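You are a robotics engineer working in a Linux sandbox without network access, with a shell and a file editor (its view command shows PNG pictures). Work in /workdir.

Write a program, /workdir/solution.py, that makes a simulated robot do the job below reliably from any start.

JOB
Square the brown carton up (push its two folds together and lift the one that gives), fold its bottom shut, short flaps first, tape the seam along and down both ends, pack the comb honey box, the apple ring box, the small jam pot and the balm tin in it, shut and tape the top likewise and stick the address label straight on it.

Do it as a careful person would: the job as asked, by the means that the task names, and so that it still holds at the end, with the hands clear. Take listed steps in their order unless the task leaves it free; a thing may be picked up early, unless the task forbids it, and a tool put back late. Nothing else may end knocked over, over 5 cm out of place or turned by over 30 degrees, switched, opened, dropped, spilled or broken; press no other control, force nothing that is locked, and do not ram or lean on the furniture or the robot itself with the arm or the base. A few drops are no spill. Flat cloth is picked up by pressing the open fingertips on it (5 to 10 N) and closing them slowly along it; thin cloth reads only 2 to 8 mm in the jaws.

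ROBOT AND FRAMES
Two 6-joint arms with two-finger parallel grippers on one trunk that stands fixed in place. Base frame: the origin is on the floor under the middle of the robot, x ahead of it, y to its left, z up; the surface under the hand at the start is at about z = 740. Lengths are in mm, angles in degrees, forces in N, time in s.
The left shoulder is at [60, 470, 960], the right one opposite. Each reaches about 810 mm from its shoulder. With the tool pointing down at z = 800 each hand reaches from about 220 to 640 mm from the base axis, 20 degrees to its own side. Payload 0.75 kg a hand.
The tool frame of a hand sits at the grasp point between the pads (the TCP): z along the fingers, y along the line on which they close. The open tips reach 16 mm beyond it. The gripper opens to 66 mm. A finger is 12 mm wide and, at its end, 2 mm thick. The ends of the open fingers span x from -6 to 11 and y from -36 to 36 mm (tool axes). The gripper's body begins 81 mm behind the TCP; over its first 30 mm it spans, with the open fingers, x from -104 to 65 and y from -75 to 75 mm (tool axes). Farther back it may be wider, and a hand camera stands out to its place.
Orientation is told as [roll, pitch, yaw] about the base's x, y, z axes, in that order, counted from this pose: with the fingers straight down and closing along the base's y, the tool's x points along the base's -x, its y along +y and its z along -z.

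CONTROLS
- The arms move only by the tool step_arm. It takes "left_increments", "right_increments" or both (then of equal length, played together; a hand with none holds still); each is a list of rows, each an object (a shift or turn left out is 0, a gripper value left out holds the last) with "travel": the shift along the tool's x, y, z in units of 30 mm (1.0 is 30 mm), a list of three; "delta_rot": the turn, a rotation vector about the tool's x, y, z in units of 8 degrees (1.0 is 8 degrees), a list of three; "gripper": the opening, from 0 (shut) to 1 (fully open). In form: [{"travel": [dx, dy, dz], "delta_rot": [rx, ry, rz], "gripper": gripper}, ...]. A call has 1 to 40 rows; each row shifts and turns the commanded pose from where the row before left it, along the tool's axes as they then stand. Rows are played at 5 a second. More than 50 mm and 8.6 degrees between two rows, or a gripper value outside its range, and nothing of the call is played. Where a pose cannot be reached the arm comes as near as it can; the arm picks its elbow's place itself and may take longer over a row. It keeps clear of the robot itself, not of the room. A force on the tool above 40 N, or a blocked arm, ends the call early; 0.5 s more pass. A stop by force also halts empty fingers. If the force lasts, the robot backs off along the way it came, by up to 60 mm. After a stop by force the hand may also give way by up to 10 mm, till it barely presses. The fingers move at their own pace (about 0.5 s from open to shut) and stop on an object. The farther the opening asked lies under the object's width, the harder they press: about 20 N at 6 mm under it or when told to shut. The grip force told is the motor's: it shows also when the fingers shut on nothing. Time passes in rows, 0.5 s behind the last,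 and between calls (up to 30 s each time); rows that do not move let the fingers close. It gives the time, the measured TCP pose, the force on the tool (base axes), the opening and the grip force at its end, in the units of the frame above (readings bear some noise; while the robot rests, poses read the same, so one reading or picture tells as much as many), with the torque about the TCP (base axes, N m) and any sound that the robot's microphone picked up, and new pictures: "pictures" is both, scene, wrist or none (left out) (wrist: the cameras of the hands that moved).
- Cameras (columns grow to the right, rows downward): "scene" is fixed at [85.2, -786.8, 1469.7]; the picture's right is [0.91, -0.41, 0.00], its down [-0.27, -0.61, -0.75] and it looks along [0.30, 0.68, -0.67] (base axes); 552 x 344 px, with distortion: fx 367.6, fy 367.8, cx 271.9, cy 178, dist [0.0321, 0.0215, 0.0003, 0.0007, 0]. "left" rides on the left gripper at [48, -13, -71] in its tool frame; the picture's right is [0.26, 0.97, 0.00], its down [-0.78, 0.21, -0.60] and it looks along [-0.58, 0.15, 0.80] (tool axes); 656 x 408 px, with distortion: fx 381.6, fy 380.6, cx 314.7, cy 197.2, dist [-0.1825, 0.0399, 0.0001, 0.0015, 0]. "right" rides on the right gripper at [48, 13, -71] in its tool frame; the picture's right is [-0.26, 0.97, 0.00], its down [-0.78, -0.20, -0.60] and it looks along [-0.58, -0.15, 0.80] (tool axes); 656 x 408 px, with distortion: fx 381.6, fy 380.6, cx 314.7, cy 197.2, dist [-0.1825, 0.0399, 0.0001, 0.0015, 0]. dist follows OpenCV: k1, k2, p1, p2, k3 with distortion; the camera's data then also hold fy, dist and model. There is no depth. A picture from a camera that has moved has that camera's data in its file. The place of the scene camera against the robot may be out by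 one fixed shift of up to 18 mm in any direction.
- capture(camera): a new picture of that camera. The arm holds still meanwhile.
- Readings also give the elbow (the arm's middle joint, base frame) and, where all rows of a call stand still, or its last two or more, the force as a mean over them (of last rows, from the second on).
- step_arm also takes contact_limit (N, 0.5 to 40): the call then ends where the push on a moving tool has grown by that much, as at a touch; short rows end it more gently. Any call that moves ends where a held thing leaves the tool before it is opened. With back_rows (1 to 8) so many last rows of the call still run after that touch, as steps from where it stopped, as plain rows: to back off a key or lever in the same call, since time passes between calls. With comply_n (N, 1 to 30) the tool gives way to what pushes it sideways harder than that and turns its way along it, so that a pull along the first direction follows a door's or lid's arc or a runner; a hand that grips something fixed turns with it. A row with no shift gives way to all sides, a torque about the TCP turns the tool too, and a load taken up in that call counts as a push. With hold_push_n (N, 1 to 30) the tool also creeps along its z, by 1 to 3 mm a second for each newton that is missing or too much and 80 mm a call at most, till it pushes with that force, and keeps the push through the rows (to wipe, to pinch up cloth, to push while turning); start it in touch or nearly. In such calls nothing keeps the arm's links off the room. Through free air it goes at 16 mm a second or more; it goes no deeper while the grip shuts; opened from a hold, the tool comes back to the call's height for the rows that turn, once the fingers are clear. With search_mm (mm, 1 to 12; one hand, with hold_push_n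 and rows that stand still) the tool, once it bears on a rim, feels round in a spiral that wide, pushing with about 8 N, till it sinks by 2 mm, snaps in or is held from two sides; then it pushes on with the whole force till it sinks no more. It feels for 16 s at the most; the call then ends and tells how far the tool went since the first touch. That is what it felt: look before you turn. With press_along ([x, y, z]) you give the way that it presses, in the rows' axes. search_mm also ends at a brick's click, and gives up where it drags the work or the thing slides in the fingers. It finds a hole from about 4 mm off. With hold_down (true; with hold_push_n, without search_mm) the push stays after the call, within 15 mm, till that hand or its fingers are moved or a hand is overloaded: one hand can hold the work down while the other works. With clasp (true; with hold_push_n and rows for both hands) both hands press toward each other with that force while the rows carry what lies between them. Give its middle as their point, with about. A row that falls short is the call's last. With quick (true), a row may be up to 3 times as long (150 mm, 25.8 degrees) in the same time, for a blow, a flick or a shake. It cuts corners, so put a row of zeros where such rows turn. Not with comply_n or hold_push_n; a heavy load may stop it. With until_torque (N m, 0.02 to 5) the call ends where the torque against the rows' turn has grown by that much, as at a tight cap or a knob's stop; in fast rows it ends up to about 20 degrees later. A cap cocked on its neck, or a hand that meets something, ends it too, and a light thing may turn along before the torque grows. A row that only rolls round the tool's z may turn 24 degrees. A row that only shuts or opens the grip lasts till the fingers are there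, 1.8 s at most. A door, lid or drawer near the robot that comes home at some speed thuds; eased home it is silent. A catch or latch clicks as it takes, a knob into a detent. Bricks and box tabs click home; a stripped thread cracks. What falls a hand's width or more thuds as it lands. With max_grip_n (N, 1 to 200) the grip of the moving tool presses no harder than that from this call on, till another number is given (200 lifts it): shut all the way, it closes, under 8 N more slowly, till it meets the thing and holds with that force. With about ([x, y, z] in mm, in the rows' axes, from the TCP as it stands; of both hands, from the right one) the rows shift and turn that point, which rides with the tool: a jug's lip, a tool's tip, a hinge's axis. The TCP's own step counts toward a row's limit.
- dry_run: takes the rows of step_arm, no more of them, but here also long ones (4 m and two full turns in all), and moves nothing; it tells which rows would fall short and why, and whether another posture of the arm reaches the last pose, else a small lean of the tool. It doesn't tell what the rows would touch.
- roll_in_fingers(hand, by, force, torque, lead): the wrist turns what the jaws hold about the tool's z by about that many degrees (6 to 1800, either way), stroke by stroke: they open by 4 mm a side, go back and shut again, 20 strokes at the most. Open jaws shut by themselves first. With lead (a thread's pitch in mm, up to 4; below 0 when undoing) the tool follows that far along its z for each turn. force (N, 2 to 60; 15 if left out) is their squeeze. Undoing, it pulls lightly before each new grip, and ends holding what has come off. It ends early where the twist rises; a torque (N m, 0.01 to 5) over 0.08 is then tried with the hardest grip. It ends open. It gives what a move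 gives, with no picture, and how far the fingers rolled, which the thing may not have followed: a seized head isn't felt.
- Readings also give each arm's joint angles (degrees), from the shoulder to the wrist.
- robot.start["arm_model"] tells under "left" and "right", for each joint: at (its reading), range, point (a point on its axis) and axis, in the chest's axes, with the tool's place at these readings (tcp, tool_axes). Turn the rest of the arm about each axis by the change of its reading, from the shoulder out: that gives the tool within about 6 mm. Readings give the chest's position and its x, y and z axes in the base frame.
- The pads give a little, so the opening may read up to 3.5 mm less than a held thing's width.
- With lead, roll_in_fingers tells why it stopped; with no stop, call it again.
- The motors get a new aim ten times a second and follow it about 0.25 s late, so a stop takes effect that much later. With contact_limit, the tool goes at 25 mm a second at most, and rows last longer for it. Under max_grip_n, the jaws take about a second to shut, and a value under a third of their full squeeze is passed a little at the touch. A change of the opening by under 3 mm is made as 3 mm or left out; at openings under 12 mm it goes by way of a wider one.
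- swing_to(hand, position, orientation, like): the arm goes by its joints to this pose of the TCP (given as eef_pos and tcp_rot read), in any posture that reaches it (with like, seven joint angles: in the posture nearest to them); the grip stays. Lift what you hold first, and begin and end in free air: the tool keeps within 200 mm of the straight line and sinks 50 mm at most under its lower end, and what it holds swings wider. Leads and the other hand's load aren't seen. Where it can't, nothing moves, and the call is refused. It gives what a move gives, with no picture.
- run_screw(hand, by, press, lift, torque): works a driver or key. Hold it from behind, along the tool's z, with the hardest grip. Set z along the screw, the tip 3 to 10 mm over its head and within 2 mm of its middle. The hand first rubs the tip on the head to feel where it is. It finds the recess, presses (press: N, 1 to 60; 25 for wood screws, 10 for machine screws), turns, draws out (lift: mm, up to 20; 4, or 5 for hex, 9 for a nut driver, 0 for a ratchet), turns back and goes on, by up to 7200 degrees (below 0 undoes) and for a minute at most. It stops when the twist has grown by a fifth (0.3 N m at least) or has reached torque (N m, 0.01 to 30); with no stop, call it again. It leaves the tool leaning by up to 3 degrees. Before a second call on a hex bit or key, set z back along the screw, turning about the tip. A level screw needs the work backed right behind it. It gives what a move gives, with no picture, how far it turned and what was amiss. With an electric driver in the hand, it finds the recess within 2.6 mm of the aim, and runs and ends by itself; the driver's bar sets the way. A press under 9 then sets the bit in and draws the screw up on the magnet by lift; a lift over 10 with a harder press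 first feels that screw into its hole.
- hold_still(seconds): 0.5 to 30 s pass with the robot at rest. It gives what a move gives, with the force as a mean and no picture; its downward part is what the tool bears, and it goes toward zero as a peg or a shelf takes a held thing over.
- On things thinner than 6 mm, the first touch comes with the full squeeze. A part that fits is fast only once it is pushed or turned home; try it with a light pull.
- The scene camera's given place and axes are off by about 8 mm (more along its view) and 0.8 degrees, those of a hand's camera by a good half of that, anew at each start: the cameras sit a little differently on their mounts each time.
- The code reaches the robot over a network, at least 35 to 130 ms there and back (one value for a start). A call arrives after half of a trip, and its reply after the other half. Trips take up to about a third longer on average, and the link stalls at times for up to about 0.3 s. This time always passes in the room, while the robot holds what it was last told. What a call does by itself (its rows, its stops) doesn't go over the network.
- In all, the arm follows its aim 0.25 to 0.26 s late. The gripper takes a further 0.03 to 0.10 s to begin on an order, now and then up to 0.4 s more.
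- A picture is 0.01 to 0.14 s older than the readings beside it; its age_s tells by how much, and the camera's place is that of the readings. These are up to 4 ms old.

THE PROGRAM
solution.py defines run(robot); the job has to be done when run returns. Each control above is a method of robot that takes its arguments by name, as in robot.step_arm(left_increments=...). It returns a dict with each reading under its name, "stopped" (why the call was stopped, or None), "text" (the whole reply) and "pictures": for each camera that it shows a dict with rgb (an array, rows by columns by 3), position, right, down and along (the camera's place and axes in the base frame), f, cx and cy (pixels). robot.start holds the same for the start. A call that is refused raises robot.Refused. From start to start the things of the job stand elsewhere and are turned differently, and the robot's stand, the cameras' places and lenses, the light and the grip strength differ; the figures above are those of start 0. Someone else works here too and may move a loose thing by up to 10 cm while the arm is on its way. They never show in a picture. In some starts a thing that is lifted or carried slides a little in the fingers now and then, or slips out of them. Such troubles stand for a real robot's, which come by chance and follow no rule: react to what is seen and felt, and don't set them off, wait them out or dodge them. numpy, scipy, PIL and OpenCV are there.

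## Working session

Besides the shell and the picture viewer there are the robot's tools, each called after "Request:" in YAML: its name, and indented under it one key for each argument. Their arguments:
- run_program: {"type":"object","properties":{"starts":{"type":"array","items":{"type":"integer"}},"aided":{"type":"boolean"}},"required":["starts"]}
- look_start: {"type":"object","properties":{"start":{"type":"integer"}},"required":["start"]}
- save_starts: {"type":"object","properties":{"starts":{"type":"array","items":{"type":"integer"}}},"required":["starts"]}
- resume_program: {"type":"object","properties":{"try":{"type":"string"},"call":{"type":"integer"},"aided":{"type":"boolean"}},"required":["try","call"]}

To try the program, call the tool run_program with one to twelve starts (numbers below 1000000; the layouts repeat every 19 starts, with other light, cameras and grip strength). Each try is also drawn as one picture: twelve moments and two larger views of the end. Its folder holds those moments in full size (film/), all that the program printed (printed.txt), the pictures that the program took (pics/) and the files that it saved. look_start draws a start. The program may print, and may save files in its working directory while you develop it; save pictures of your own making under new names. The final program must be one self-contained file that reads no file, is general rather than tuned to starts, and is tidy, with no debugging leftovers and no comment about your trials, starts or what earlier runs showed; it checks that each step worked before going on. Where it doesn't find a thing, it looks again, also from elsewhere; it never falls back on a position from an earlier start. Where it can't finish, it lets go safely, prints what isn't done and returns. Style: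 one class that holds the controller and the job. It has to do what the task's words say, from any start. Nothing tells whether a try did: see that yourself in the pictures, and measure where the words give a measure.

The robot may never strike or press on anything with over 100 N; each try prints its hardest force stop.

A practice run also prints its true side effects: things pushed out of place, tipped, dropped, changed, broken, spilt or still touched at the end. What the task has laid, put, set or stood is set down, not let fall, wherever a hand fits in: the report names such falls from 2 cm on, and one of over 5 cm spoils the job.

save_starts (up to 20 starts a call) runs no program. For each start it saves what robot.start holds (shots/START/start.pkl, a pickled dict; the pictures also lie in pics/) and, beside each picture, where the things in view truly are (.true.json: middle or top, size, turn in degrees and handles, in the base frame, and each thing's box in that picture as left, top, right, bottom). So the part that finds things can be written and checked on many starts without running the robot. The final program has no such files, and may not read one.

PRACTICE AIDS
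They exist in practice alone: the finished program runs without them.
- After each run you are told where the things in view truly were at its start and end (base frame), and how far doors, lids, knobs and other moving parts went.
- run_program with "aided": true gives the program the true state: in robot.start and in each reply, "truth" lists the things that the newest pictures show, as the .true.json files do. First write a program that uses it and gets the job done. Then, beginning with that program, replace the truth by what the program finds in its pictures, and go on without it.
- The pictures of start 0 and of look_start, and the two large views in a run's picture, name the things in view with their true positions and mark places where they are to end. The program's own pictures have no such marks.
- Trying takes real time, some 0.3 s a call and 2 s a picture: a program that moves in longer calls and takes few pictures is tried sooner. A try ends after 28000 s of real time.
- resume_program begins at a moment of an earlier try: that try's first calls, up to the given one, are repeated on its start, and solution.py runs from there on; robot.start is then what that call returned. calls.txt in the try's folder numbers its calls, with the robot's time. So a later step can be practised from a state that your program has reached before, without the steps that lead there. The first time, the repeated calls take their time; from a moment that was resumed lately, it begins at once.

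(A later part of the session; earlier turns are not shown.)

```bash
cd /workdir; cat dev/mon.py; cat dev/e33.py; cat dev/mk.py; cat src/m_job.py
```

```text
def tape_signs(s, shots):
    r = np.ones(16) if fake() else CartonJob.tape_signs(s, shots); print('  tape', ' '.join('-' if np.isnan(x) else f'{100 * x:.0f}' for x in r)); return r
def label_on_carton(s, shots):
    r = (1, 0) if fake() else CartonJob.label_on_carton(s, shots); t = s.T.get('address label'); m, R = tcarton(s)[:2]
    print('  label', np.round(r, 2), 'true', t and ((s.true(t['centre']) - m) @ R).round(), t and wrap(t['yaw'] + s.gyaw - np.degrees(np.arctan2(R[1, 0], R[0, 0])), 90), t and t['tilt']); return r
def still_there(s, name, hand):
    if fake(): return True
    r = CartonJob.still_there(s, name, hand)
    if not r: print(f'  #{s.robot.n} not there:', name)
    return r
def gun_in_hand(s):
    if fake(): return
    s.look('scene', 'right'); t = s.T['red tape gun']; p, R = s.pose('right'); G = R @ GUN_GRIP[1].T
    print('  gun in hand', (GUN_GRIP[0] + (s.true(t['centre']) - p) @ G).round(), (GUN_GRIP[0] + (s.true(t['handles'][0]) - p) @ G).round(), 'g', s.opening('right'), 'old' * (t['_n'] != s.robot.n))
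def take_gun(s):
    r = CartonJob.take_gun(s)
    if r: gun_in_hand(s)
    return r
def put_gun_down(s): gun_in_hand(s); CartonJob.put_gun_down(s)
def deckof(s):
    m, R = tcarton(s)[:2]; u = R[:, 0]; return m + 51 * Z, np.column_stack([u, np.cross(Z, u), Z])
def truegun(s):
    from scipy.optimize import least_squares
    t = s.T['red tape gun']; c = s.true(t['centre']); h = s.true(t['handles'][0]); tp, tR = s.pose('right'); G0 = tR @ s.in_hand[1].T
    def f(r):
        G = turn(r, 1) @ G0
        return np.r_[c + G @ vec(-94, -17, 0) - h, 1.5 * (np.degrees(np.arccos(np.clip(G[2, 2], -1, 1))) - t['tilt']), .1 * r]
    return c, turn(least_squares(f, np.zeros(3)).x, 1) @ G0
def aim_gun(s):
    if fake(): s.fit_gun = lambda shots: GUN_GRIP
    s.fits = []; r = CartonJob.aim_gun(s)
    if fake(): del s.fit_gun
    elif r and 'red tape gun' in s.T:
        c, G = truegun(s); o, D = deckof(s); p, R = s.pose('right'); o2, D2 = s.deck(0 * Z, np.eye(3))[:2]
        print(f'  #{s.robot.n} aim', (s.in_hand[0] - GUN_GRIP[0]).round(), turn_vector(s.in_hand[1] @ GUN_GRIP[1].T).round(), 'seen', ((p + R @ ((ROLLER - s.in_hand[0]) @ s.in_hand[1]) - o2) @ D2).round(), 'true', ((c + G @ ROLLER - o) @ D).round(), s.carton.flaps[0].round())
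    else: print(f'  #{s.robot.n} aim', r, s.fits)
    return r
def stand_up(s):
    CartonJob.stand_up(s); print(f'  #{s.robot.n} stood g', s.opening('right'))
def roll(s, *spots, **k):
    if s.rehearsal: return CartonJob.roll(s, *spots, **k)
    r = CartonJob.roll(s, *spots, **k)
    if fake(): return ['rip'] * 3 + ['snap'] * (spots[-1][0] < -100)
    (p, R), (p0, R0) = s.pose('right'), s.goal_pose('right'); a = (ROLLER - s.in_hand[0]) @ s.in_hand[1]
    s.lags = getattr(s, 'lags', '') + ' ' + ','.join(f'{x:.0f}' for x in (p + R @ a - p0 - R0 @ a) @ s.deck(Z, np.eye(3))[1]) + ''.join(x[0] for x in r).replace('s', 'S')
    if spots[-1][1] >= 130: print('  lags', s.lags); s.lags = ''
    return r
def stow(s, name, *a):
    r = CartonJob.stow(s, name, *a)
    if not fake(): s.look('scene', 'right'); t = s.T[name]; m, R = tcarton(s)[:2]; print(f'  #{s.robot.n} stowed', name, r, ((s.true(t['centre']) - m) @ R).round(), 'tilt', t['tilt'])
    return r
def drag(s, name, spot, shift, spin=0, **k): r = CartonJob.drag(s, name, spot, shift, spin, **k); print(f'  #{s.robot.n} drag', name, spot.round(), shift.round(), round(spin), r, 'from', s.carton.middle[:2].round(), round(s.carton_yaw())); return r
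def carry(s, name, plan): print(f'  #{s.robot.n} carry', name, round(plan[0]), plan[1:]); return CartonJob.carry(s, name, plan)
def keeps(s, hand, name):
    if name == 'tape gun' and not fake() and s.T['red tape gun']['_n'] == s.robot.n and s.pose('right')[0][2] < 900:
        t = s.T['red tape gun']; p, R = s.pose('right'); G = R @ GUN_GRIP[1].T; print('  keeps', *[(GUN_GRIP[0] + (s.true(x) - p) @ G).round() for x in (t['centre'], t['handles'][0])])
    r = CartonJob.keeps(s, hand, name)
    if not r: print(f'  #{s.robot.n} LOST', name)
    return r
for f in (keeps, aim_gun, stand_up, tape_signs, label_on_carton, still_there, take_gun, put_gun_down, roll, stow, drag, carry): setattr(Dev, f.__name__, f)
def marked(*names):
    for n in names:
        def f(s, *a, _n=n, _f=getattr(Dev, n), **k):
            r = _f(s, *a, **k)
            if not s.rehearsal: s.mark(next(_n + x for x in ('', '2', '3', '4', '5', '6', '7', '8', '9', 'x') if _n + x not in s.marks or x == 'x'))
            return r
        f.__name__ = n; setattr(Dev, n, f)
def setup(s, crutch=True):
    s.show = ''; s.quiet = True; s.crutch = crutch; marked('lay_gun_ready', 'open_up', 'set_upright', 'fold_flaps', 'aim_gun', 'run_tape', 'lay_down', 'pack_good', 'take_label')
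if fake():
    def grip(s, h, o, **k):
        f = traceback.extract_stack()[-2].name
        return CartonJob.grip(s, h, {'grip_gun': 22, 'pick': 50}.get(f, o) if o == 0 else o, **k)
    Dev.grip = grip; Dev.has = Dev.keeps = lambda *a: True
    Dev.opening = lambda s, h: max(2.5, CartonJob.opening(s, h))
    Dev.feel_down = lambda s, *h: [TABLE] * len(h)
def exp(s):
    setup(s, False); steps(s); s.let_go()
import sys, pickle, base64, glob
core = ''.join(open(f).read() for f in sorted(glob.glob('/workdir/src/*.py')))
open('/workdir/dev/core.py', 'w').write(core)
if len(sys.argv) == 1: sys.exit()
if sys.argv[1] == 'final':
    open('/workdir/solution.py', 'w').write(core); sys.exit()
src = core + open('/workdir/dev/devkit.py').read() + '\n' + ''.join(open(f).read() for f in sys.argv[1].split(','))
states = {}
for r, name in zip(sys.argv[2::2], sys.argv[3::2]):
    d = sorted(glob.glob(f'/workdir/runs/{r}'))[0]; m = pickle.load(open(d + '/log.pkl', 'rb'))['marks'][name]
    print(d, 'call', pickle.loads(m)['_n']); states[int(d.split('start')[-1].split('_')[0])] = base64.b64encode(m).decode()
if states: src += '\nSTATE = %r.get(startno())\n' % states
compile(src, 's', 'exec')
open('/workdir/solution.py', 'w').write(src)

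    # ---------------------------------------------------------------- the job

    @staticmethod
    def insist(step, *arguments):
        """Repeat a step till it has worked."""
        if not any(step(*arguments) for _ in range(7)):
            raise RuntimeError(step.__name__.replace('_', ' ') + ' keeps failing')

    def find_things(self):
        """True once the cameras are placed and all things are found."""
        for hand in HANDS:
            self.anchor(hand)
        shots = self.survey()
        flat = self.calibrate(shots)
        if flat is not None:
            self.note_carton(self.lying(*flat, 2))
            self.table = self.find_table(shots)
            for name in ('leaflet', 'label feeder', 'tape gun', *reversed(GOODS)):
                self.search(name, shots)
        return flat is not None

    def square_carton(self):
        self.insist(self.find_things)
        self.insist(self.lay_gun_ready)
        self.insist(self.open_up)
        self.insist(self.set_upright)

    def shut_and_tape_bottom(self):
        self.close_end()

    def turn_carton_over(self):
        self.insist(self.lay_down)
        self.locate(*HANDS)
        self.insist(self.set_upright)

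    def shut_and_tape_top(self):
        self.close_end()

    def put_gun_back(self):
        self.insist(self.slide_gun, self.gun_home)

    def label_carton(self):
        self.insist(self.stick_label)

    def let_go(self):
        """Set down what the hands hold and take them away from everything."""
        for hand in HANDS:
            held = next((name for name in self.places if name not in self.things), None) if self.load[hand] else None
            try:
                if held in GOODS:
                    self.set_down(hand, held, self.places[held], self.style)
                elif held:
                    self.put_gun_down()
                self.grip(hand, OPEN, max_grip_n=200)
                self.park(hand)
            except (RuntimeError, self.robot.Refused) as trouble:
                print(f'The {hand} hand stays where it is: {trouble}')

    def run(self):
        steps = [self.square_carton, self.shut_and_tape_bottom, self.turn_carton_over, self.pack_goods,
                 self.shut_and_tape_top, self.put_gun_back, self.label_carton]
        try:
            while steps:
                steps[0]()
                steps.pop(0)
        except (RuntimeError, self.robot.Refused) as trouble:
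            print(f'Stopped: {trouble}. Not done:', ', '.join(step.__name__.replace('_', ' ') for step in steps))
        self.let_go()
```

```bash
cd /workdir; cat dev/devkit.py; cat dev/try.sh; cat dev/e44.py; cat src/a_head.py
```

```text
import pickle, base64, os, time, traceback
np.set_printoptions(precision=1, suppress=True, linewidth=220)
def print(*a):
    with open('out.txt', 'a') as f: f.write(re.sub(r'(?<=\S) +', ' ', ' '.join(str(x) for x in a)).replace('[ ', '[').replace('. ', ' ').replace('.]', ']') + '\n')
def startno(): return int(os.getcwd().split('start')[-1].split('_')[0].split('/')[0])
def cs(a): return np.cos(np.radians(a))
def sn(a): return np.sin(np.radians(a))
def RPY(*a): return Rotation.from_euler('xyz', a, degrees=True).as_matrix() @ TOOL_DOWN
class Proxy:
    def __init__(s, robot): s.r = robot; s.start = robot.start; s.Refused = robot.Refused; s.n = 0; s.log = []; s.T = {}; s.note(robot.start, 'start', {}, 0); s.job = None
    def note(s, rep, name, kw, inc=1):
        s.n += inc
        for t in rep.get('truth') or []: s.T[t['name'].replace('brown carton ', '')] = {**t, '_n': s.n}
        s.log.append(dict(n=s.n, call=name, kw={k: (len(v) if k.endswith('ments') else v) for k, v in kw.items()}, rep={k: v for k, v in rep.items() if k not in ('pictures', 'truth', 'arm_model')}, T=dict(s.T)))
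        for c, p in (rep.get('pictures') or {}).items(): cv2.imwrite(f'c{s.n:03d}_{c}.png', p['rgb'][..., ::-1])
        return rep
    def __getattr__(s, name): return lambda **kw: s.note(getattr(s.r, name)(**kw), name, kw)
class Dev(CartonJob):
    show = ''; gyaw = 0; gauge = np.zeros(3)
    def __init__(s, robot):
        s.shots = []; s.marks = {}
        if not STATE: super().__init__(Proxy(robot))
        else:
            s.robot = Proxy(robot)
            st = pickle.loads(base64.b64decode(STATE)); s.robot.n = st.pop('_n'); s.robot.T = {**{k: {**t, '_n': -1} for k, t in st.pop('_T').items()}, **s.robot.T}; s.__dict__.update(st)
            s.reading.update(robot.start); s.__dict__.setdefault('load', {h: [] for h in HANDS}); s.__dict__.setdefault('in_hand', None); s.rehearsal = None; s.sounds = []; s.misses = []
            s.stand = s.boxes([block(*part) for part in STAND])
    @property
    def T(s): return s.robot.T
    def mark(s, name):
        st = {k: v for k, v in s.__dict__.items() if k not in ('robot', 'shots', 'marks', 'reading', 'tc')}
        st['reading'] = {k: v for k, v in s.reading.items() if k not in ('pictures', 'truth', 'arm_model', 'text')}
        s.marks[name] = pickle.dumps({**st, '_n': s.robot.n, '_T': s.T}); print(f'== {name} #{s.robot.n} {s.reading["clock"]:.0f}s cpu{time.process_time():.0f}')
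    def develop(s, *a):
        s.shots.append(dict(args=(a[0], {**a[1], 'rgb': None}, *a[2:]), n=s.robot.n, T=dict(s.T))); return super().develop(*a)
    def W(s):
        c = [(T['_n'], 180 - T['now'] if k == 'back wall' else T['now']) for k, T in s.T.items() if k.endswith(' wall')]
        return 65.4 if fake() and max(c)[1] > 132 else round(max(c)[1], 1)
    def status(s):
        T = s.T; o = ''
        if 'C' in s.show and 'brown carton' in T: t = T['brown carton']; m, R = s.tc()[:2]; o += f"C{m.round().astype(int)} y{np.degrees(np.arctan2(R[1, 0], R[0, 0])):.0f} t{np.degrees(np.arccos(np.abs(R[2]).max())):.0f} W{s.W():.0f} "
        if 'G' in s.show and 'red tape gun' in T: t = T['red tape gun']; o += f"G{t['centre']} y{t['yaw']} t{t['tilt']} h{t['handles'][0]} "
        for e in ('bottom', 'top'):
            if e[0] in s.show: o += e[0] + '[' + ' '.join(f"{w[0]}{T[f'{w} {e} flap']['now']:.0f}" for w in ('left', 'right', 'front', 'back') if f'{w} {e} flap' in T) + '] '
        return o
    def anchor(s, h):
        s.why = s.reading.get('stopped') or ' '.join(l[30:] for l in s.reading['text'].split('\n') if 'out of reach' in l) or getattr(s, 'why', None); super().anchor(h)
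    def play(s, tracks, **kw):
        if s.rehearsal: return s.rehearse_rows(tracks)
        s.why = None; n0 = len(s.robot.log); ok = super().play(tracks, **kw); s.why = s.why or next((x["rep"]["stopped"][8:60] for x in s.robot.log[n0:] if x["rep"].get("stopped")), None); L = s.reading; o = f"#{s.robot.n} {L['clock']:.0f}s "
        s.robot.log[-1].update(aim=dict(s.aim), goal=dict(s.goal), drift=dict(s.drift), trim=dict(s.trim), offset=dict(s.offset), tracks={h: np.array([t[0] for t in tr]) for h, tr in tracks.items()})
        for h in tracks:
            p = s.pose(h)[0]; o += f"{h[0].upper()}{p.round().astype(int)} e{(p - s.goal_pose(h)[0]).round().astype(int)} F{s.force(h).round().astype(int)} g{s.opening(h):.0f} "
        o = ' '.join((o + (s.status() if kw.get('pictures') else '')).replace('.0,', ',').replace('.0]', ']').replace('.0 ', ' ').split()).replace('[ ', '[')
        extra = [l for l in L['text'].split('\n') if any(w in l for w in ('short', 'sound', 'clear of', 'slid', 'left the'))]
        if ok and getattr(s, 'quiet', 0) and not extra and not (s.why and 'held thing' not in s.why): return ok
        print(o + (f" STOP {s.why[:110]}" if s.why else '') + (' ' + ' '.join(extra)[:160] if extra else '')); return ok
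    def calibrate(s, shots):
        c = super().calibrate(shots); t = s.T.get('brown carton')
        if t and c is not None: s.gyaw = c[2] - t['yaw']; s.gauge = vec(*c[:2], 0) - turn(Z, s.gyaw) @ vec(*t['centre'][:2], 0)
        print('flat', c); return c
    def tplace(s, name):
        t = s.T.get({'tape gun': 'red tape gun', 'label feeder': 'address label'}.get(name, name))
        if not t: return None
        p = np.r_[s.true(t['centre'])[:2], t['yaw'] + s.gyaw + 90 * (name in ('label feeder', 'leaflet'))]
        return p - 107 * turn(Z, p[2])[:, 0] * (name == 'leaflet')
    def sight(s, name, shots, near=None):
        if fake(): return 1, s.places[name].copy()
        score, p = super().sight(name, shots, near); t = s.tplace(name); e = None if t is None else np.r_[(p - t)[:2], wrap((p - t)[2], 180) * (name not in ('balm tin', 'small jam pot'))]
        if score < .55 or (e is not None and np.abs(e).max() > (25 if name == 'leaflet' else 4.5)) or not getattr(s, 'quiet', 0): print(f'  #{s.robot.n} find {name} {score:.2f}', p.round(), 'err', None if e is None else e.round())
        return score, p
    def true(s, p): return turn(Z, s.gyaw) @ vec(*p) + s.gauge
    def tpose(s, name): t = s.T[name]; return s.true(t['centre']), turn(Z, t['yaw'] + s.gyaw)
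    def tc(s):
        """true carton: middle, axes, square, flaps"""
        T = s.T; sides = ('front', 'right', 'back', 'left'); sq = s.W()
        fl = np.array([[T.get(f'{w} {e} flap', {}).get('now', 0) for w in sides] for e in ('bottom', 'top')])
        so = s.carton_solids(vec(0, 0, 0), np.eye(3), sq, fl); names = [n for w in sides for n in ('brown carton' if w == 'front' else w + ' wall', w + ' bottom flap', w + ' top flap')]
        for back in (0, 1, 2, 3, 5, 99):
            top = max(T[n]['_n'] for n in names if n in T); use = [(x.mean(0), s.true(T[n]['centre'])) for n, x in zip(names, so) if n in T and T[n]['_n'] >= top - back]
            if len(use) > 3: break
        a, b = map(np.array, zip(*use)); R = Rotation.align_vectors(b - b.mean(0), a - a.mean(0))[0].as_matrix()
        return b.mean(0) - R @ a.mean(0), R, sq, fl
    def pc(s):
        m, R, sq, fl = s.tc(); s.things['carton'] = s.carton_solids(m, R, sq, fl); print(f'   carton {m.round()} yaw {np.degrees(np.arctan2(R[1, 0], R[0, 0])):.1f} v {R[:, 1].round(2).tolist()} sq {sq} flaps(f r b l) {fl.round().astype(int).tolist()}'); return m, R, sq, fl
    def best_style(s, action, *c, **k):
        t = time.process_time(); r = super().best_style(action, *c, **k); print(f'  {action.__name__} room {r[0]:.0f} {[x for x in r[1] if np.isscalar(x)]}') if (r[0] < 6 or not getattr(s, 'quiet', 0)) and traceback.extract_stack()[-2].name == 'perform' else 0; return r
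    def go(s, left=None, right=None, **kw):
        s.move_joints(*[None if t is None else [inverse(h, *w[:2]) for w in (t if isinstance(t, list) else [t])] for h, t in zip(HANDS, (left, right))], **kw)
    def peek(s, h, eye, target, up=None, off=10):
        best = None; d = unit(vec(*target) - eye)
        for a in range(0, 360, 10):
            R = frame(d, y=vec(.01, .02, 1)) @ turn(Z, a) @ turn(X, -off) @ s.mount[h][1].T; q = inverse(h, eye - R @ s.mount[h][0], R)
            if joint_margin(q) > 6:
                c = np.abs(q - s.goal[h])[3:].sum() + 4 * max(0, 900 - min(x[:, 2].min() for x in s.hand_solids(h, q, 66)))
                if best is None or c < best[0]: best = c, q
        if best is None: return print('no view')
        s.move_joints(**{h: best[1]}, opening=OPEN); return s.look(h)[0]
    def dump(s):
        pickle.dump(dict(log=s.robot.log, marks=s.marks, shots=s.shots, mount=s.mount, balance=s.balance, offset=s.offset, mount_error=s.mount_error), open('log.pkl', 'wb'))
STATE = None
def run(robot):
    s = Dev(robot)
    try: exp(s)
    except Exception: print(traceback.format_exc()[-1200:])
    finally: s.dump()

def fake(): return 'fake' in os.getcwd()
def why(s, **poses):
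    o = {}; B = []
    for h, p in poses.items():
        q = inverse(h, *p[:2])
        if q is None: o[h] = None; continue
        b = s.arm_balls(h, q, (p[2] if len(p) > 2 and p[2] is not None else s.opening(h))); B.append(b)
        o[h] = dict(q=q.round().astype(int).tolist(), stand=round(s.gap(b, s.stand) - 38), **{k: (round(s.gap(b[:8], s.boxes(v))), round(s.gap(b[8:], s.boxes(v)))) for k, v in s.things.items() if s.gap(b, s.boxes(v)) < 30})
    if len(B) == 2: d = np.linalg.norm(B[0][:, None, :3] - B[1][None, :, :3], axis=2) - B[0][:, 3:] - B[1][:, 3]; o['apart'] = round(d.min()), tuple(int(x) for x in np.unravel_index(d.argmin(), d.shape))
    print(o)
def tcarton(s):
    m, R, sq, fl = s.tc()
    if abs(R[2, 1]) > .8:
        u = R[:, 0] * (1 if R[1, 0] < 0 else -1)
        if R[1, 0] > 0: fl = fl[:, [2, 3, 0, 1]]
        if R[2, 1] > 0: fl = fl[::-1][:, [2, 1, 0, 3]]; sq = 180 - sq
        u = unit(u * (1, 1, 0)); R = np.column_stack([u, -Z, np.cross(Z, u)])
    return m, R, sq, fl
def fit_carton(s, shots, guess):
    if fake(): return 999, 999, guess
    r = CartonJob.fit_carton(s, shots, guess); s.fits = getattr(s, 'fits', []) + [r[:2]]; return r
def locate(s, *a, **k):
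    s.fits = []; old = s.carton
    try: shots = CartonJob.locate(s, *a, **k); o = ''
    except RuntimeError as e:
        if not getattr(s, 'crutch', 0) or 'should be' not in str(e): print(s.fits); raise
        shots = []; o = 'LOST'
    c = s.carton; o += f'  #{s.robot.n} carton {c.middle[:2].round().astype(int)} y{s.carton_yaw():.0f} sq{c.square:.0f} ' + ' '.join(f'{a}/{b}' for a, b in s.fits)
    if 'brown carton' in s.T and not fake():
        m, R, sq, fl = tcarton(s); e = np.r_[c.middle - m, wrap(s.carton_yaw() - np.degrees(np.arctan2(R[1, 0], R[0, 0]))), c.square - sq]
        if np.abs(e).max() > 3.5: o += f' err{e.round().astype(int)}'
        if np.abs(fl - c.flaps).max() > 8 or ((fl > 8) & (fl < 86)).any(): o += f' {c.flaps[0].round().astype(int)} true{fl.round().astype(int).ravel()}'
        if getattr(s, 'crutch', 0) and (np.abs(e).max() > 9 or 'LOST' in o): s.note_carton(s.shape(m, R, sq, np.where(fl > 85, 90, fl))); o += ' CRUTCH'
    print(' '.join(o.split()).replace('[ ', '[')); return shots
Dev.fit_carton = fit_carton; Dev.locate = locate
def marked(*names):
    for n in names:
        def f(s, *a, _n=n, **k):
            r = getattr(CartonJob, _n)(s, *a, **k)
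            if not s.rehearsal: s.mark(next(_n + x for x in ('', '2', '3', '4', '5', '6', '7', '8', '9', 'x') if _n + x not in s.marks or x == 'x'))
            return r
        f.__name__ = n; setattr(Dev, n, f)
STEPS = ['square_carton', 'shut_and_tape_bottom', 'turn_carton_over', 'pack_goods', 'shut_and_tape_top', 'put_gun_back', 'label_carton']
def steps(s, first=STEPS[0], last=STEPS[-1]):
    for n in STEPS[STEPS.index(first):STEPS.index(last) + 1]: getattr(s, n)(); s.mark(n)
def trace(s, *names):
    """carton pose after each move"""
    base = CartonJob.move
    def move(s, *a, **k):
        if s.rehearsal or names and not any(f.name in names for f in traceback.extract_stack()): return base(s, *a, **k)
        q = s.quiet; r = base(s, *a, **k); s.look('scene'); m, R, sq, fl = s.tc(); u = R[:, 0] * -np.sign(R[1, 0]); line = next(f.lineno for f in traceback.extract_stack()[::-1] if f.name not in ('move', 'move_both', 'shift', 'roll', '<lambda>'))
        print(f' #{s.robot.n}', m.round().astype(int), f'{np.degrees(np.arctan2(u[1], u[0])):.1f} sq{sq:.0f}', fl[int(R[2, 1] > 0)].round().astype(int), *[h[0] + str((s.pose(h)[0] - s.goal_pose(h)[0]).round().astype(int)) + f'{np.linalg.norm(s.force(h)):.0f}N' for h in HANDS]); return r
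    Dev.move = move
Dev.trace = trace
#!/bin/bash
# try.sh eN.py run mark [-v]: build from a mark and dry-run offline
cd /workdir/dev; o=$(python3 mk.py $1 "$2" $3) || exit; echo $o; python3 fake.py "$2" ${o##* } $4 | grep -v '^$'
def exp(s):
    setup(s, False); s.pack_goods = None
    for name, end, lean in list(zip(GOODS, (-1, 1, -1, 1), (25, 25, -15, -15)))[1:]:
        s.insist(s.pack_good, name, end, lean)
    s.locate(*HANDS); steps(s, 'shut_and_tape_top'); s.let_go()
"""Square a carton up, tape its bottom, pack it, tape its top and label it.

Lengths are in mm and angles in degrees. Poses are true poses in the base frame: the errors of the joint
readings and of the camera mounts are measured on the flat carton first and taken out from then on.
"""
import copy
import itertools
import re
from types import SimpleNamespace

import cv2
import numpy as np
from scipy.spatial.transform import Rotation

HANDS = ('left', 'right')
X, Y, Z = np.eye(3)
TABLE, OPEN, STAND_EDGE = 740., 66., 172.
WORK_PLACE, WORK_YAW = (375., -203.), -69.
LYING_PLACES, LYING_YAW = ((405., -213.), (405., -240.), (380., -250.), (425., -240.)), -80.
LENGTH, WIDTH, FLAP, CARD = 240., 170., 85., 4.
SPRUNG, SHUT = (52, 88, 52, 88), (90, 90, 90, 90)
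LEFT_SKEWS, RIGHT_SKEWS = (-12, -17, -7, -22, -27, 7, 12, 17, 22), (0, 6, -6, 12, -12, 18, -18)
OPENING_STYLES = ((0, 15, -15, 30, -30), (0, 20, -20, 35, -35)) * 2
JOINT_RANGE = np.array([[-175, 175], [-104, 70], [2, 178], [-175, 175], [-105, 126], [-175, 175]])
SURVEY = {
    'left': [(39, 21, 55, 11, 113, 28), (40, 10, 89, 18, 94, 23), (23, 47, 66, 79, 89, 50), (35, -7, 129, 95, 52, 33),
             (71, 18, 94, -15, 22, 146), (69, 22, 78, -18, 66, -21), (48, 15, 94, 5, 30, -105), (29, 33, 78, 45, 59, -151),
             (43, 19, 68, 37, 85, 87), (23, 22, 63, 34, 79, 83), (9, 11, 77, 29, 82, 82), (16, -12, 104, 32, 88, 82)],
    'right': [(24, 7, 76, 13, 113, 12), (-5, 3, 92, -11, 105, -19), (-50, 8, 128, 55, 96, 49), (13, 24, 88, 33, 80, 124),
              (40, -3, 106, 2, 91, 9), (-2, 26, 86, 25, 103, -68), (27, 2, 111, 5, 55, -143), (-42, -12, 138, 32, 73, -136),
              (-46, -6, 97, 22, 108, 44), (-38, 22, 60, 26, 112, 44), (-10, 18, 66, 27, 113, 41), (16, 31, 39, 16, 107, 32)]}
REST = {'left': (45, -5, 90, 0, 80, 0), 'right': (20, -12, 92, 0, 85, 0)}
JOINT_WEIGHT = np.array([1, 1, .8, .4, .5, .25])
GRIPPER_BALLS = [(0, -54, -94, 25), (0, 54, -94, 25), (0, 0, -105, 34), (40, 0, -95, 28), (-80, 0, -106, 29),
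                 (-42, 0, -118, 26), (0, 0, -150, 38), (0, 0, -200, 42)]
STAND = [((-300, 150), (-620, 620), (700, 805)), ((-160, -40), (-60, 60), (800, 1800)),
         ((15, 105), (425, 515), (800, 990)), ((15, 105), (-515, -425), (800, 990))]
TOOL_DOWN = np.diag([-1., 1., -1.])
TOOL_IN_WRIST = np.array([[0, 0, 1.], [0, 1, 0], [-1, 0, 0]])
GOODS = {'comb honey box': (85, 56, 30), 'apple ring box': (88, 52, 36), 'small jam pot': (48, 48, 39), 'balm tin': (54, 54, 26)}
LABEL, LABEL_TOP = (114., 76.), 815.
COLOURS = {
    'pale': lambda tone: ramp(np.abs(tone.warm + .01), .11, .06) * ramp(np.abs(tone.green), .06, .03) * ramp(tone.light, 115, 155),
    'white': lambda tone: COLOURS['pale'](tone) * ramp(tone.light, 140, 180),
    'grey': lambda tone: ramp(np.abs(tone.warm + .04), .13, .08) * ramp(tone.light, 165, 130),
    'tinted': lambda tone: 1 - COLOURS['white'](tone),
    'yellow': lambda tone: ramp(tone.warm, .04, .12) * ramp(tone.green, .02, .045),
    'green': lambda tone: ramp(tone.green, .04, .09) * ramp(tone.warm, .2, .12),
    'blue': lambda tone: ramp(tone.warm, -.16, -.24),
    'red': lambda tone: ramp(tone.green, -.06, -.14),
    'orange': lambda tone: ramp(tone.warm, .3, .4) * ramp(tone.green, -.1, -.05),
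    'table': lambda tone: ramp(tone.warm, -.04, -.09) * ramp(tone.warm, -.28, -.22) * ramp(np.abs(tone.green), .06, .03)}
NEAR_AREA, FAR_AREA = ((480, -200), (300, 680)), ((660, -250), (180, 250))
PATTERNS = {
    'comb honey box': ([(30, 'pale', (0, 0, 26, 17), None), (30, 'yellow', (0, 0, 42.5, 28), (0, 0, 27, 18)),
                        (30, 'table', (0, 0, 58, 44), (0, 0, 43, 29))], (0, 180), NEAR_AREA),
    'apple ring box': ([(36, 'pale', (0, 0, 29, 17), None), (36, 'green', (0, 0, 44, 26), (0, 0, 30, 18)),
                        (36, 'table', (0, 0, 60, 42), (0, 0, 45, 27))], (0, 180), NEAR_AREA),
    'small jam pot': ([(39, 'pale', (0, 0, 19, 12), None), (39, 'yellow', (0, 0, 24, 24, 24), (0, 0, 19, 13)),
                       (39, 'table', (0, 0, 40, 40, 40), (0, 0, 25, 25, 25))], (0, 180), NEAR_AREA),
    'balm tin': ([(26, 'pale', (0, 0, 20, 13), None), (26, 'blue', (0, 0, 27, 27, 27), (0, 0, 21, 14)),
                  (26, 'table', (0, 0, 43, 43, 43), (0, 0, 28, 28, 28))], (0, 180), NEAR_AREA),
    'tape gun': ([(58, 'red', (37, 10, 37, 37, 37), None), (54, 'orange', (37, 10, 55, 55, 55), (37, 10, 39, 39, 39)),
                  (44, 'red', (-92, -17, 61, 13), None), (40, 'table', (-102, -17, 66, 30), (-92, -17, 62, 14))], (-180, 180), NEAR_AREA),
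    'gun handle': ([(36, 'red', (-92, -17, 61, 13), None), (36, 'table', (-112, -17, 62, 36), (-92, -17, 66, 18))], (-180, 180), NEAR_AREA),
    'label feeder': ([(75, 'white', (0, 0, 57, 38), None), (75, 'grey', (26, 0, 52, 56), (0, 0, 58, 39)),
                      (75, 'tinted', (0, 0, 65, 46), (0, 0, 57, 38))], (-88, 90), NEAR_AREA),
    'leaflet': ([(12, 'white', (16, 0, 16, 205), None), (12, 'table', (-16, 0, 16, 205), None),
                 (12, 'table', (5, 0, 20, 245), (5, 0, 21, 213))], (-56, 60), FAR_AREA)}
ROLLER, PRESS_SWAY = np.array([141.5, -50.5, 0]), -8.
GUN_BALLS = [(38, 33, 0, 38), (14, 12, 0, 38), (62, 12, 0, 38), (38, -18, 0, 38), (92, -22, 0, 35), (120, -38, 0, 32), (141, -50, 0, 28),
             (-70, -17, 0, 20), (-105, -17, 0, 20), (-140, -17, 0, 20)]
GUN_HANGING, TURNING_PLACE = [(0, 0, 70, 30), (0, 0, 165, 70), (0, 0, 230, 65)], (400., -610.)
GUN_TAPE = [np.array([(x + radius * np.cos(angle), y + radius * np.sin(angle), z) for x, y, radius in discs
                      for angle in np.arange(16) * np.pi / 8 for z in (-24, 24)])
            for discs in ([(38, 10, 53.5)], [(86, 28, 1), (141.5, -50.5, 12.5)])]
GUN_GRIP = np.array([-51.5, -17, -5]), TOOL_DOWN @ Rotation.from_euler('y', -36, degrees=True).as_matrix()


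def vec(*values):
    return np.array(values, float)


def unit(v):
    return np.asarray(v, float) / np.linalg.norm(v)


def cos(degrees):
    return np.cos(np.radians(degrees))


def sin(degrees):
    return np.sin(np.radians(degrees))


def turn(axis, degrees):
    """Rotation matrix about a unit axis."""
    return cv2.Rodrigues(np.asarray(axis, float) * np.radians(degrees))[0]


def turn_vector(rotation):
    return np.degrees(Rotation.from_matrix(rotation).as_rotvec())


def frame(z, x=None, y=None):
    """Axes with the given z and an x or y as near to the given one as can be."""
    z = unit(z)
    y = unit(np.cross(z, np.cross(y, z) if x is None else x))
    return np.column_stack([np.cross(y, z), y, z])


def wrap(degrees, period=360.):
    return (degrees + period / 2) % period - period / 2


def shoulder(hand):
    return vec(60, 470 if hand == 'left' else -470, 960)


def elbow(hand, q):
    return shoulder(hand) + turn(Z, q[0] * (-1 if hand == 'left' else 1)) @ turn(Y, q[1]) @ vec(59.5, 0, 300)


def forward(hand, q):
    """Tool position and axes for six joint angles."""
    side = -1 if hand == 'left' else 1
    lower = turn(Z, side * q[0]) @ turn(Y, q[1] + q[2] - 90)
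    wrist = lower @ turn(X, side * q[3]) @ turn(Y, q[4]) @ turn(X, side * q[5])
    return elbow(hand, q) + 300 * lower[:, 0] + 200 * wrist[:, 0], wrist @ TOOL_IN_WRIST


def inverse(hand, position, axes, like=None):
    """Joint angles for a tool pose, in the posture nearest to like; None beyond reach."""
    side = -1 if hand == 'left' else 1
    wrist = position - 200 * axes[:, 2] - shoulder(hand)
    out, span, upper = np.hypot(*wrist[:2]), np.linalg.norm(wrist), np.hypot(59.5, 300)
    if not 50 < span < upper + 299:
        return None
    heading = np.degrees(np.arctan2(wrist[1], wrist[0]))
    lean = np.arctan2(out, wrist[2]) - np.arccos((upper ** 2 + span ** 2 - 300 ** 2) / (2 * upper * span))
    dip = np.degrees(np.arctan2(upper * np.cos(lean) - wrist[2], out - upper * np.sin(lean)))
    lift = np.degrees(lean - np.arctan2(59.5, 300))
    m = (turn(Z, heading) @ turn(Y, dip)).T @ axes @ TOOL_IN_WRIST.T
    roll, bend, spin = np.degrees([np.arctan2(m[1, 0], -m[2, 0]), np.arccos(np.clip(m[0, 0], -1, 1)),
                                   np.arctan2(m[0, 1], m[0, 2])])
    arm = side * heading, lift, dip + 90 - lift
    postures = [vec(*arm, side * roll, bend, side * spin),
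                vec(*arm, wrap(side * roll + 180), -bend, wrap(side * spin + 180))]
    return postures[0] if like is None else min(postures, key=lambda q: np.abs(q - like).sum())


def joint_margin(q):
    return -np.inf if q is None else np.minimum(q - JOINT_RANGE[:, 0], JOINT_RANGE[:, 1] - q).min()


def ramp(value, none, full):
    """From 0 to 1 as the value goes from none to full."""
    return np.clip((value - none) / (full - none), 0, 1)


def beyond(points, x, y, half_length, half_width, rounding=0.):
    """How far points lie outside a flat box with round corners; below zero inside it."""
    over = np.abs(points - (x, y)) - (half_length - rounding, half_width - rounding)
    return np.linalg.norm(np.maximum(over, 0), axis=-1) + np.minimum(over.max(axis=-1), 0) - rounding


def block(xs, ys, zs):
    """The corners of a box."""
    return np.array([(x, y, z) for x in xs for y in ys for z in zs], float)


def blend(first, second, share):
    """Axes that lie part of the way between two others."""
    return first @ turn(turn_vector(first.T @ second), share)


def pointing(heading, pitch, roll=0.):
    """Tool axes that point along a heading and dip by pitch; without roll the jaws lie level and the camera hangs below."""
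    return turn(Z, heading) @ turn(Y, pitch) @ TOOL_IN_WRIST @ turn(Z, roll)


def ski(point, normal, heading, opening, overlap):
    """The pose that lays the fingers' flat side on a point, facing against normal, with the ends overlap past it."""
    along = turn(Z, heading) @ X
    axes = frame(along - Z * (along @ normal) / normal[2], x=-normal) @ turn(Y, 11.5)
    return tip(point, axes, opening, (8 + .2 * overlap, 0, 17 - overlap))


def tip(point, axes, opening=None, at=(3, 0, 17)):
    """The pose that puts a spot of the tool, by default the fingers' ends, at a point."""
    return point - axes @ vec(*at), axes, opening


class CartonJob:
    """The controller of both arms and the job that they do."""

    def __init__(self, robot):
        self.robot = robot
        self.reading = dict(robot.start)
        self.offset = {hand: np.zeros(6) for hand in HANDS}
        self.mount_error = {name: np.zeros(6) for name in HANDS + ('scene',)}
        self.balance = {name: np.ones(3) for name in self.mount_error}
        self.stand = self.boxes([block(*part) for part in STAND])
        self.load = {hand: [] for hand in HANDS}
        self.sounds, self.misses = [], []
        self.mount, self.things, self.places = {}, {}, {}
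        self.carton = self.table = self.gun_home = self.label_grip = self.in_hand = self.style = self.rehearsal = None
        self.aim, self.goal, self.drift, self.trim = {}, {}, {}, {}
        for hand in HANDS:
            self.restart_aim(hand)
            position, axes = self.read_pose(hand)
            picture = robot.start['pictures'][hand]
            self.mount[hand] = axes.T @ (picture['position'] - position), axes.T @ self.picture_axes(picture)
```

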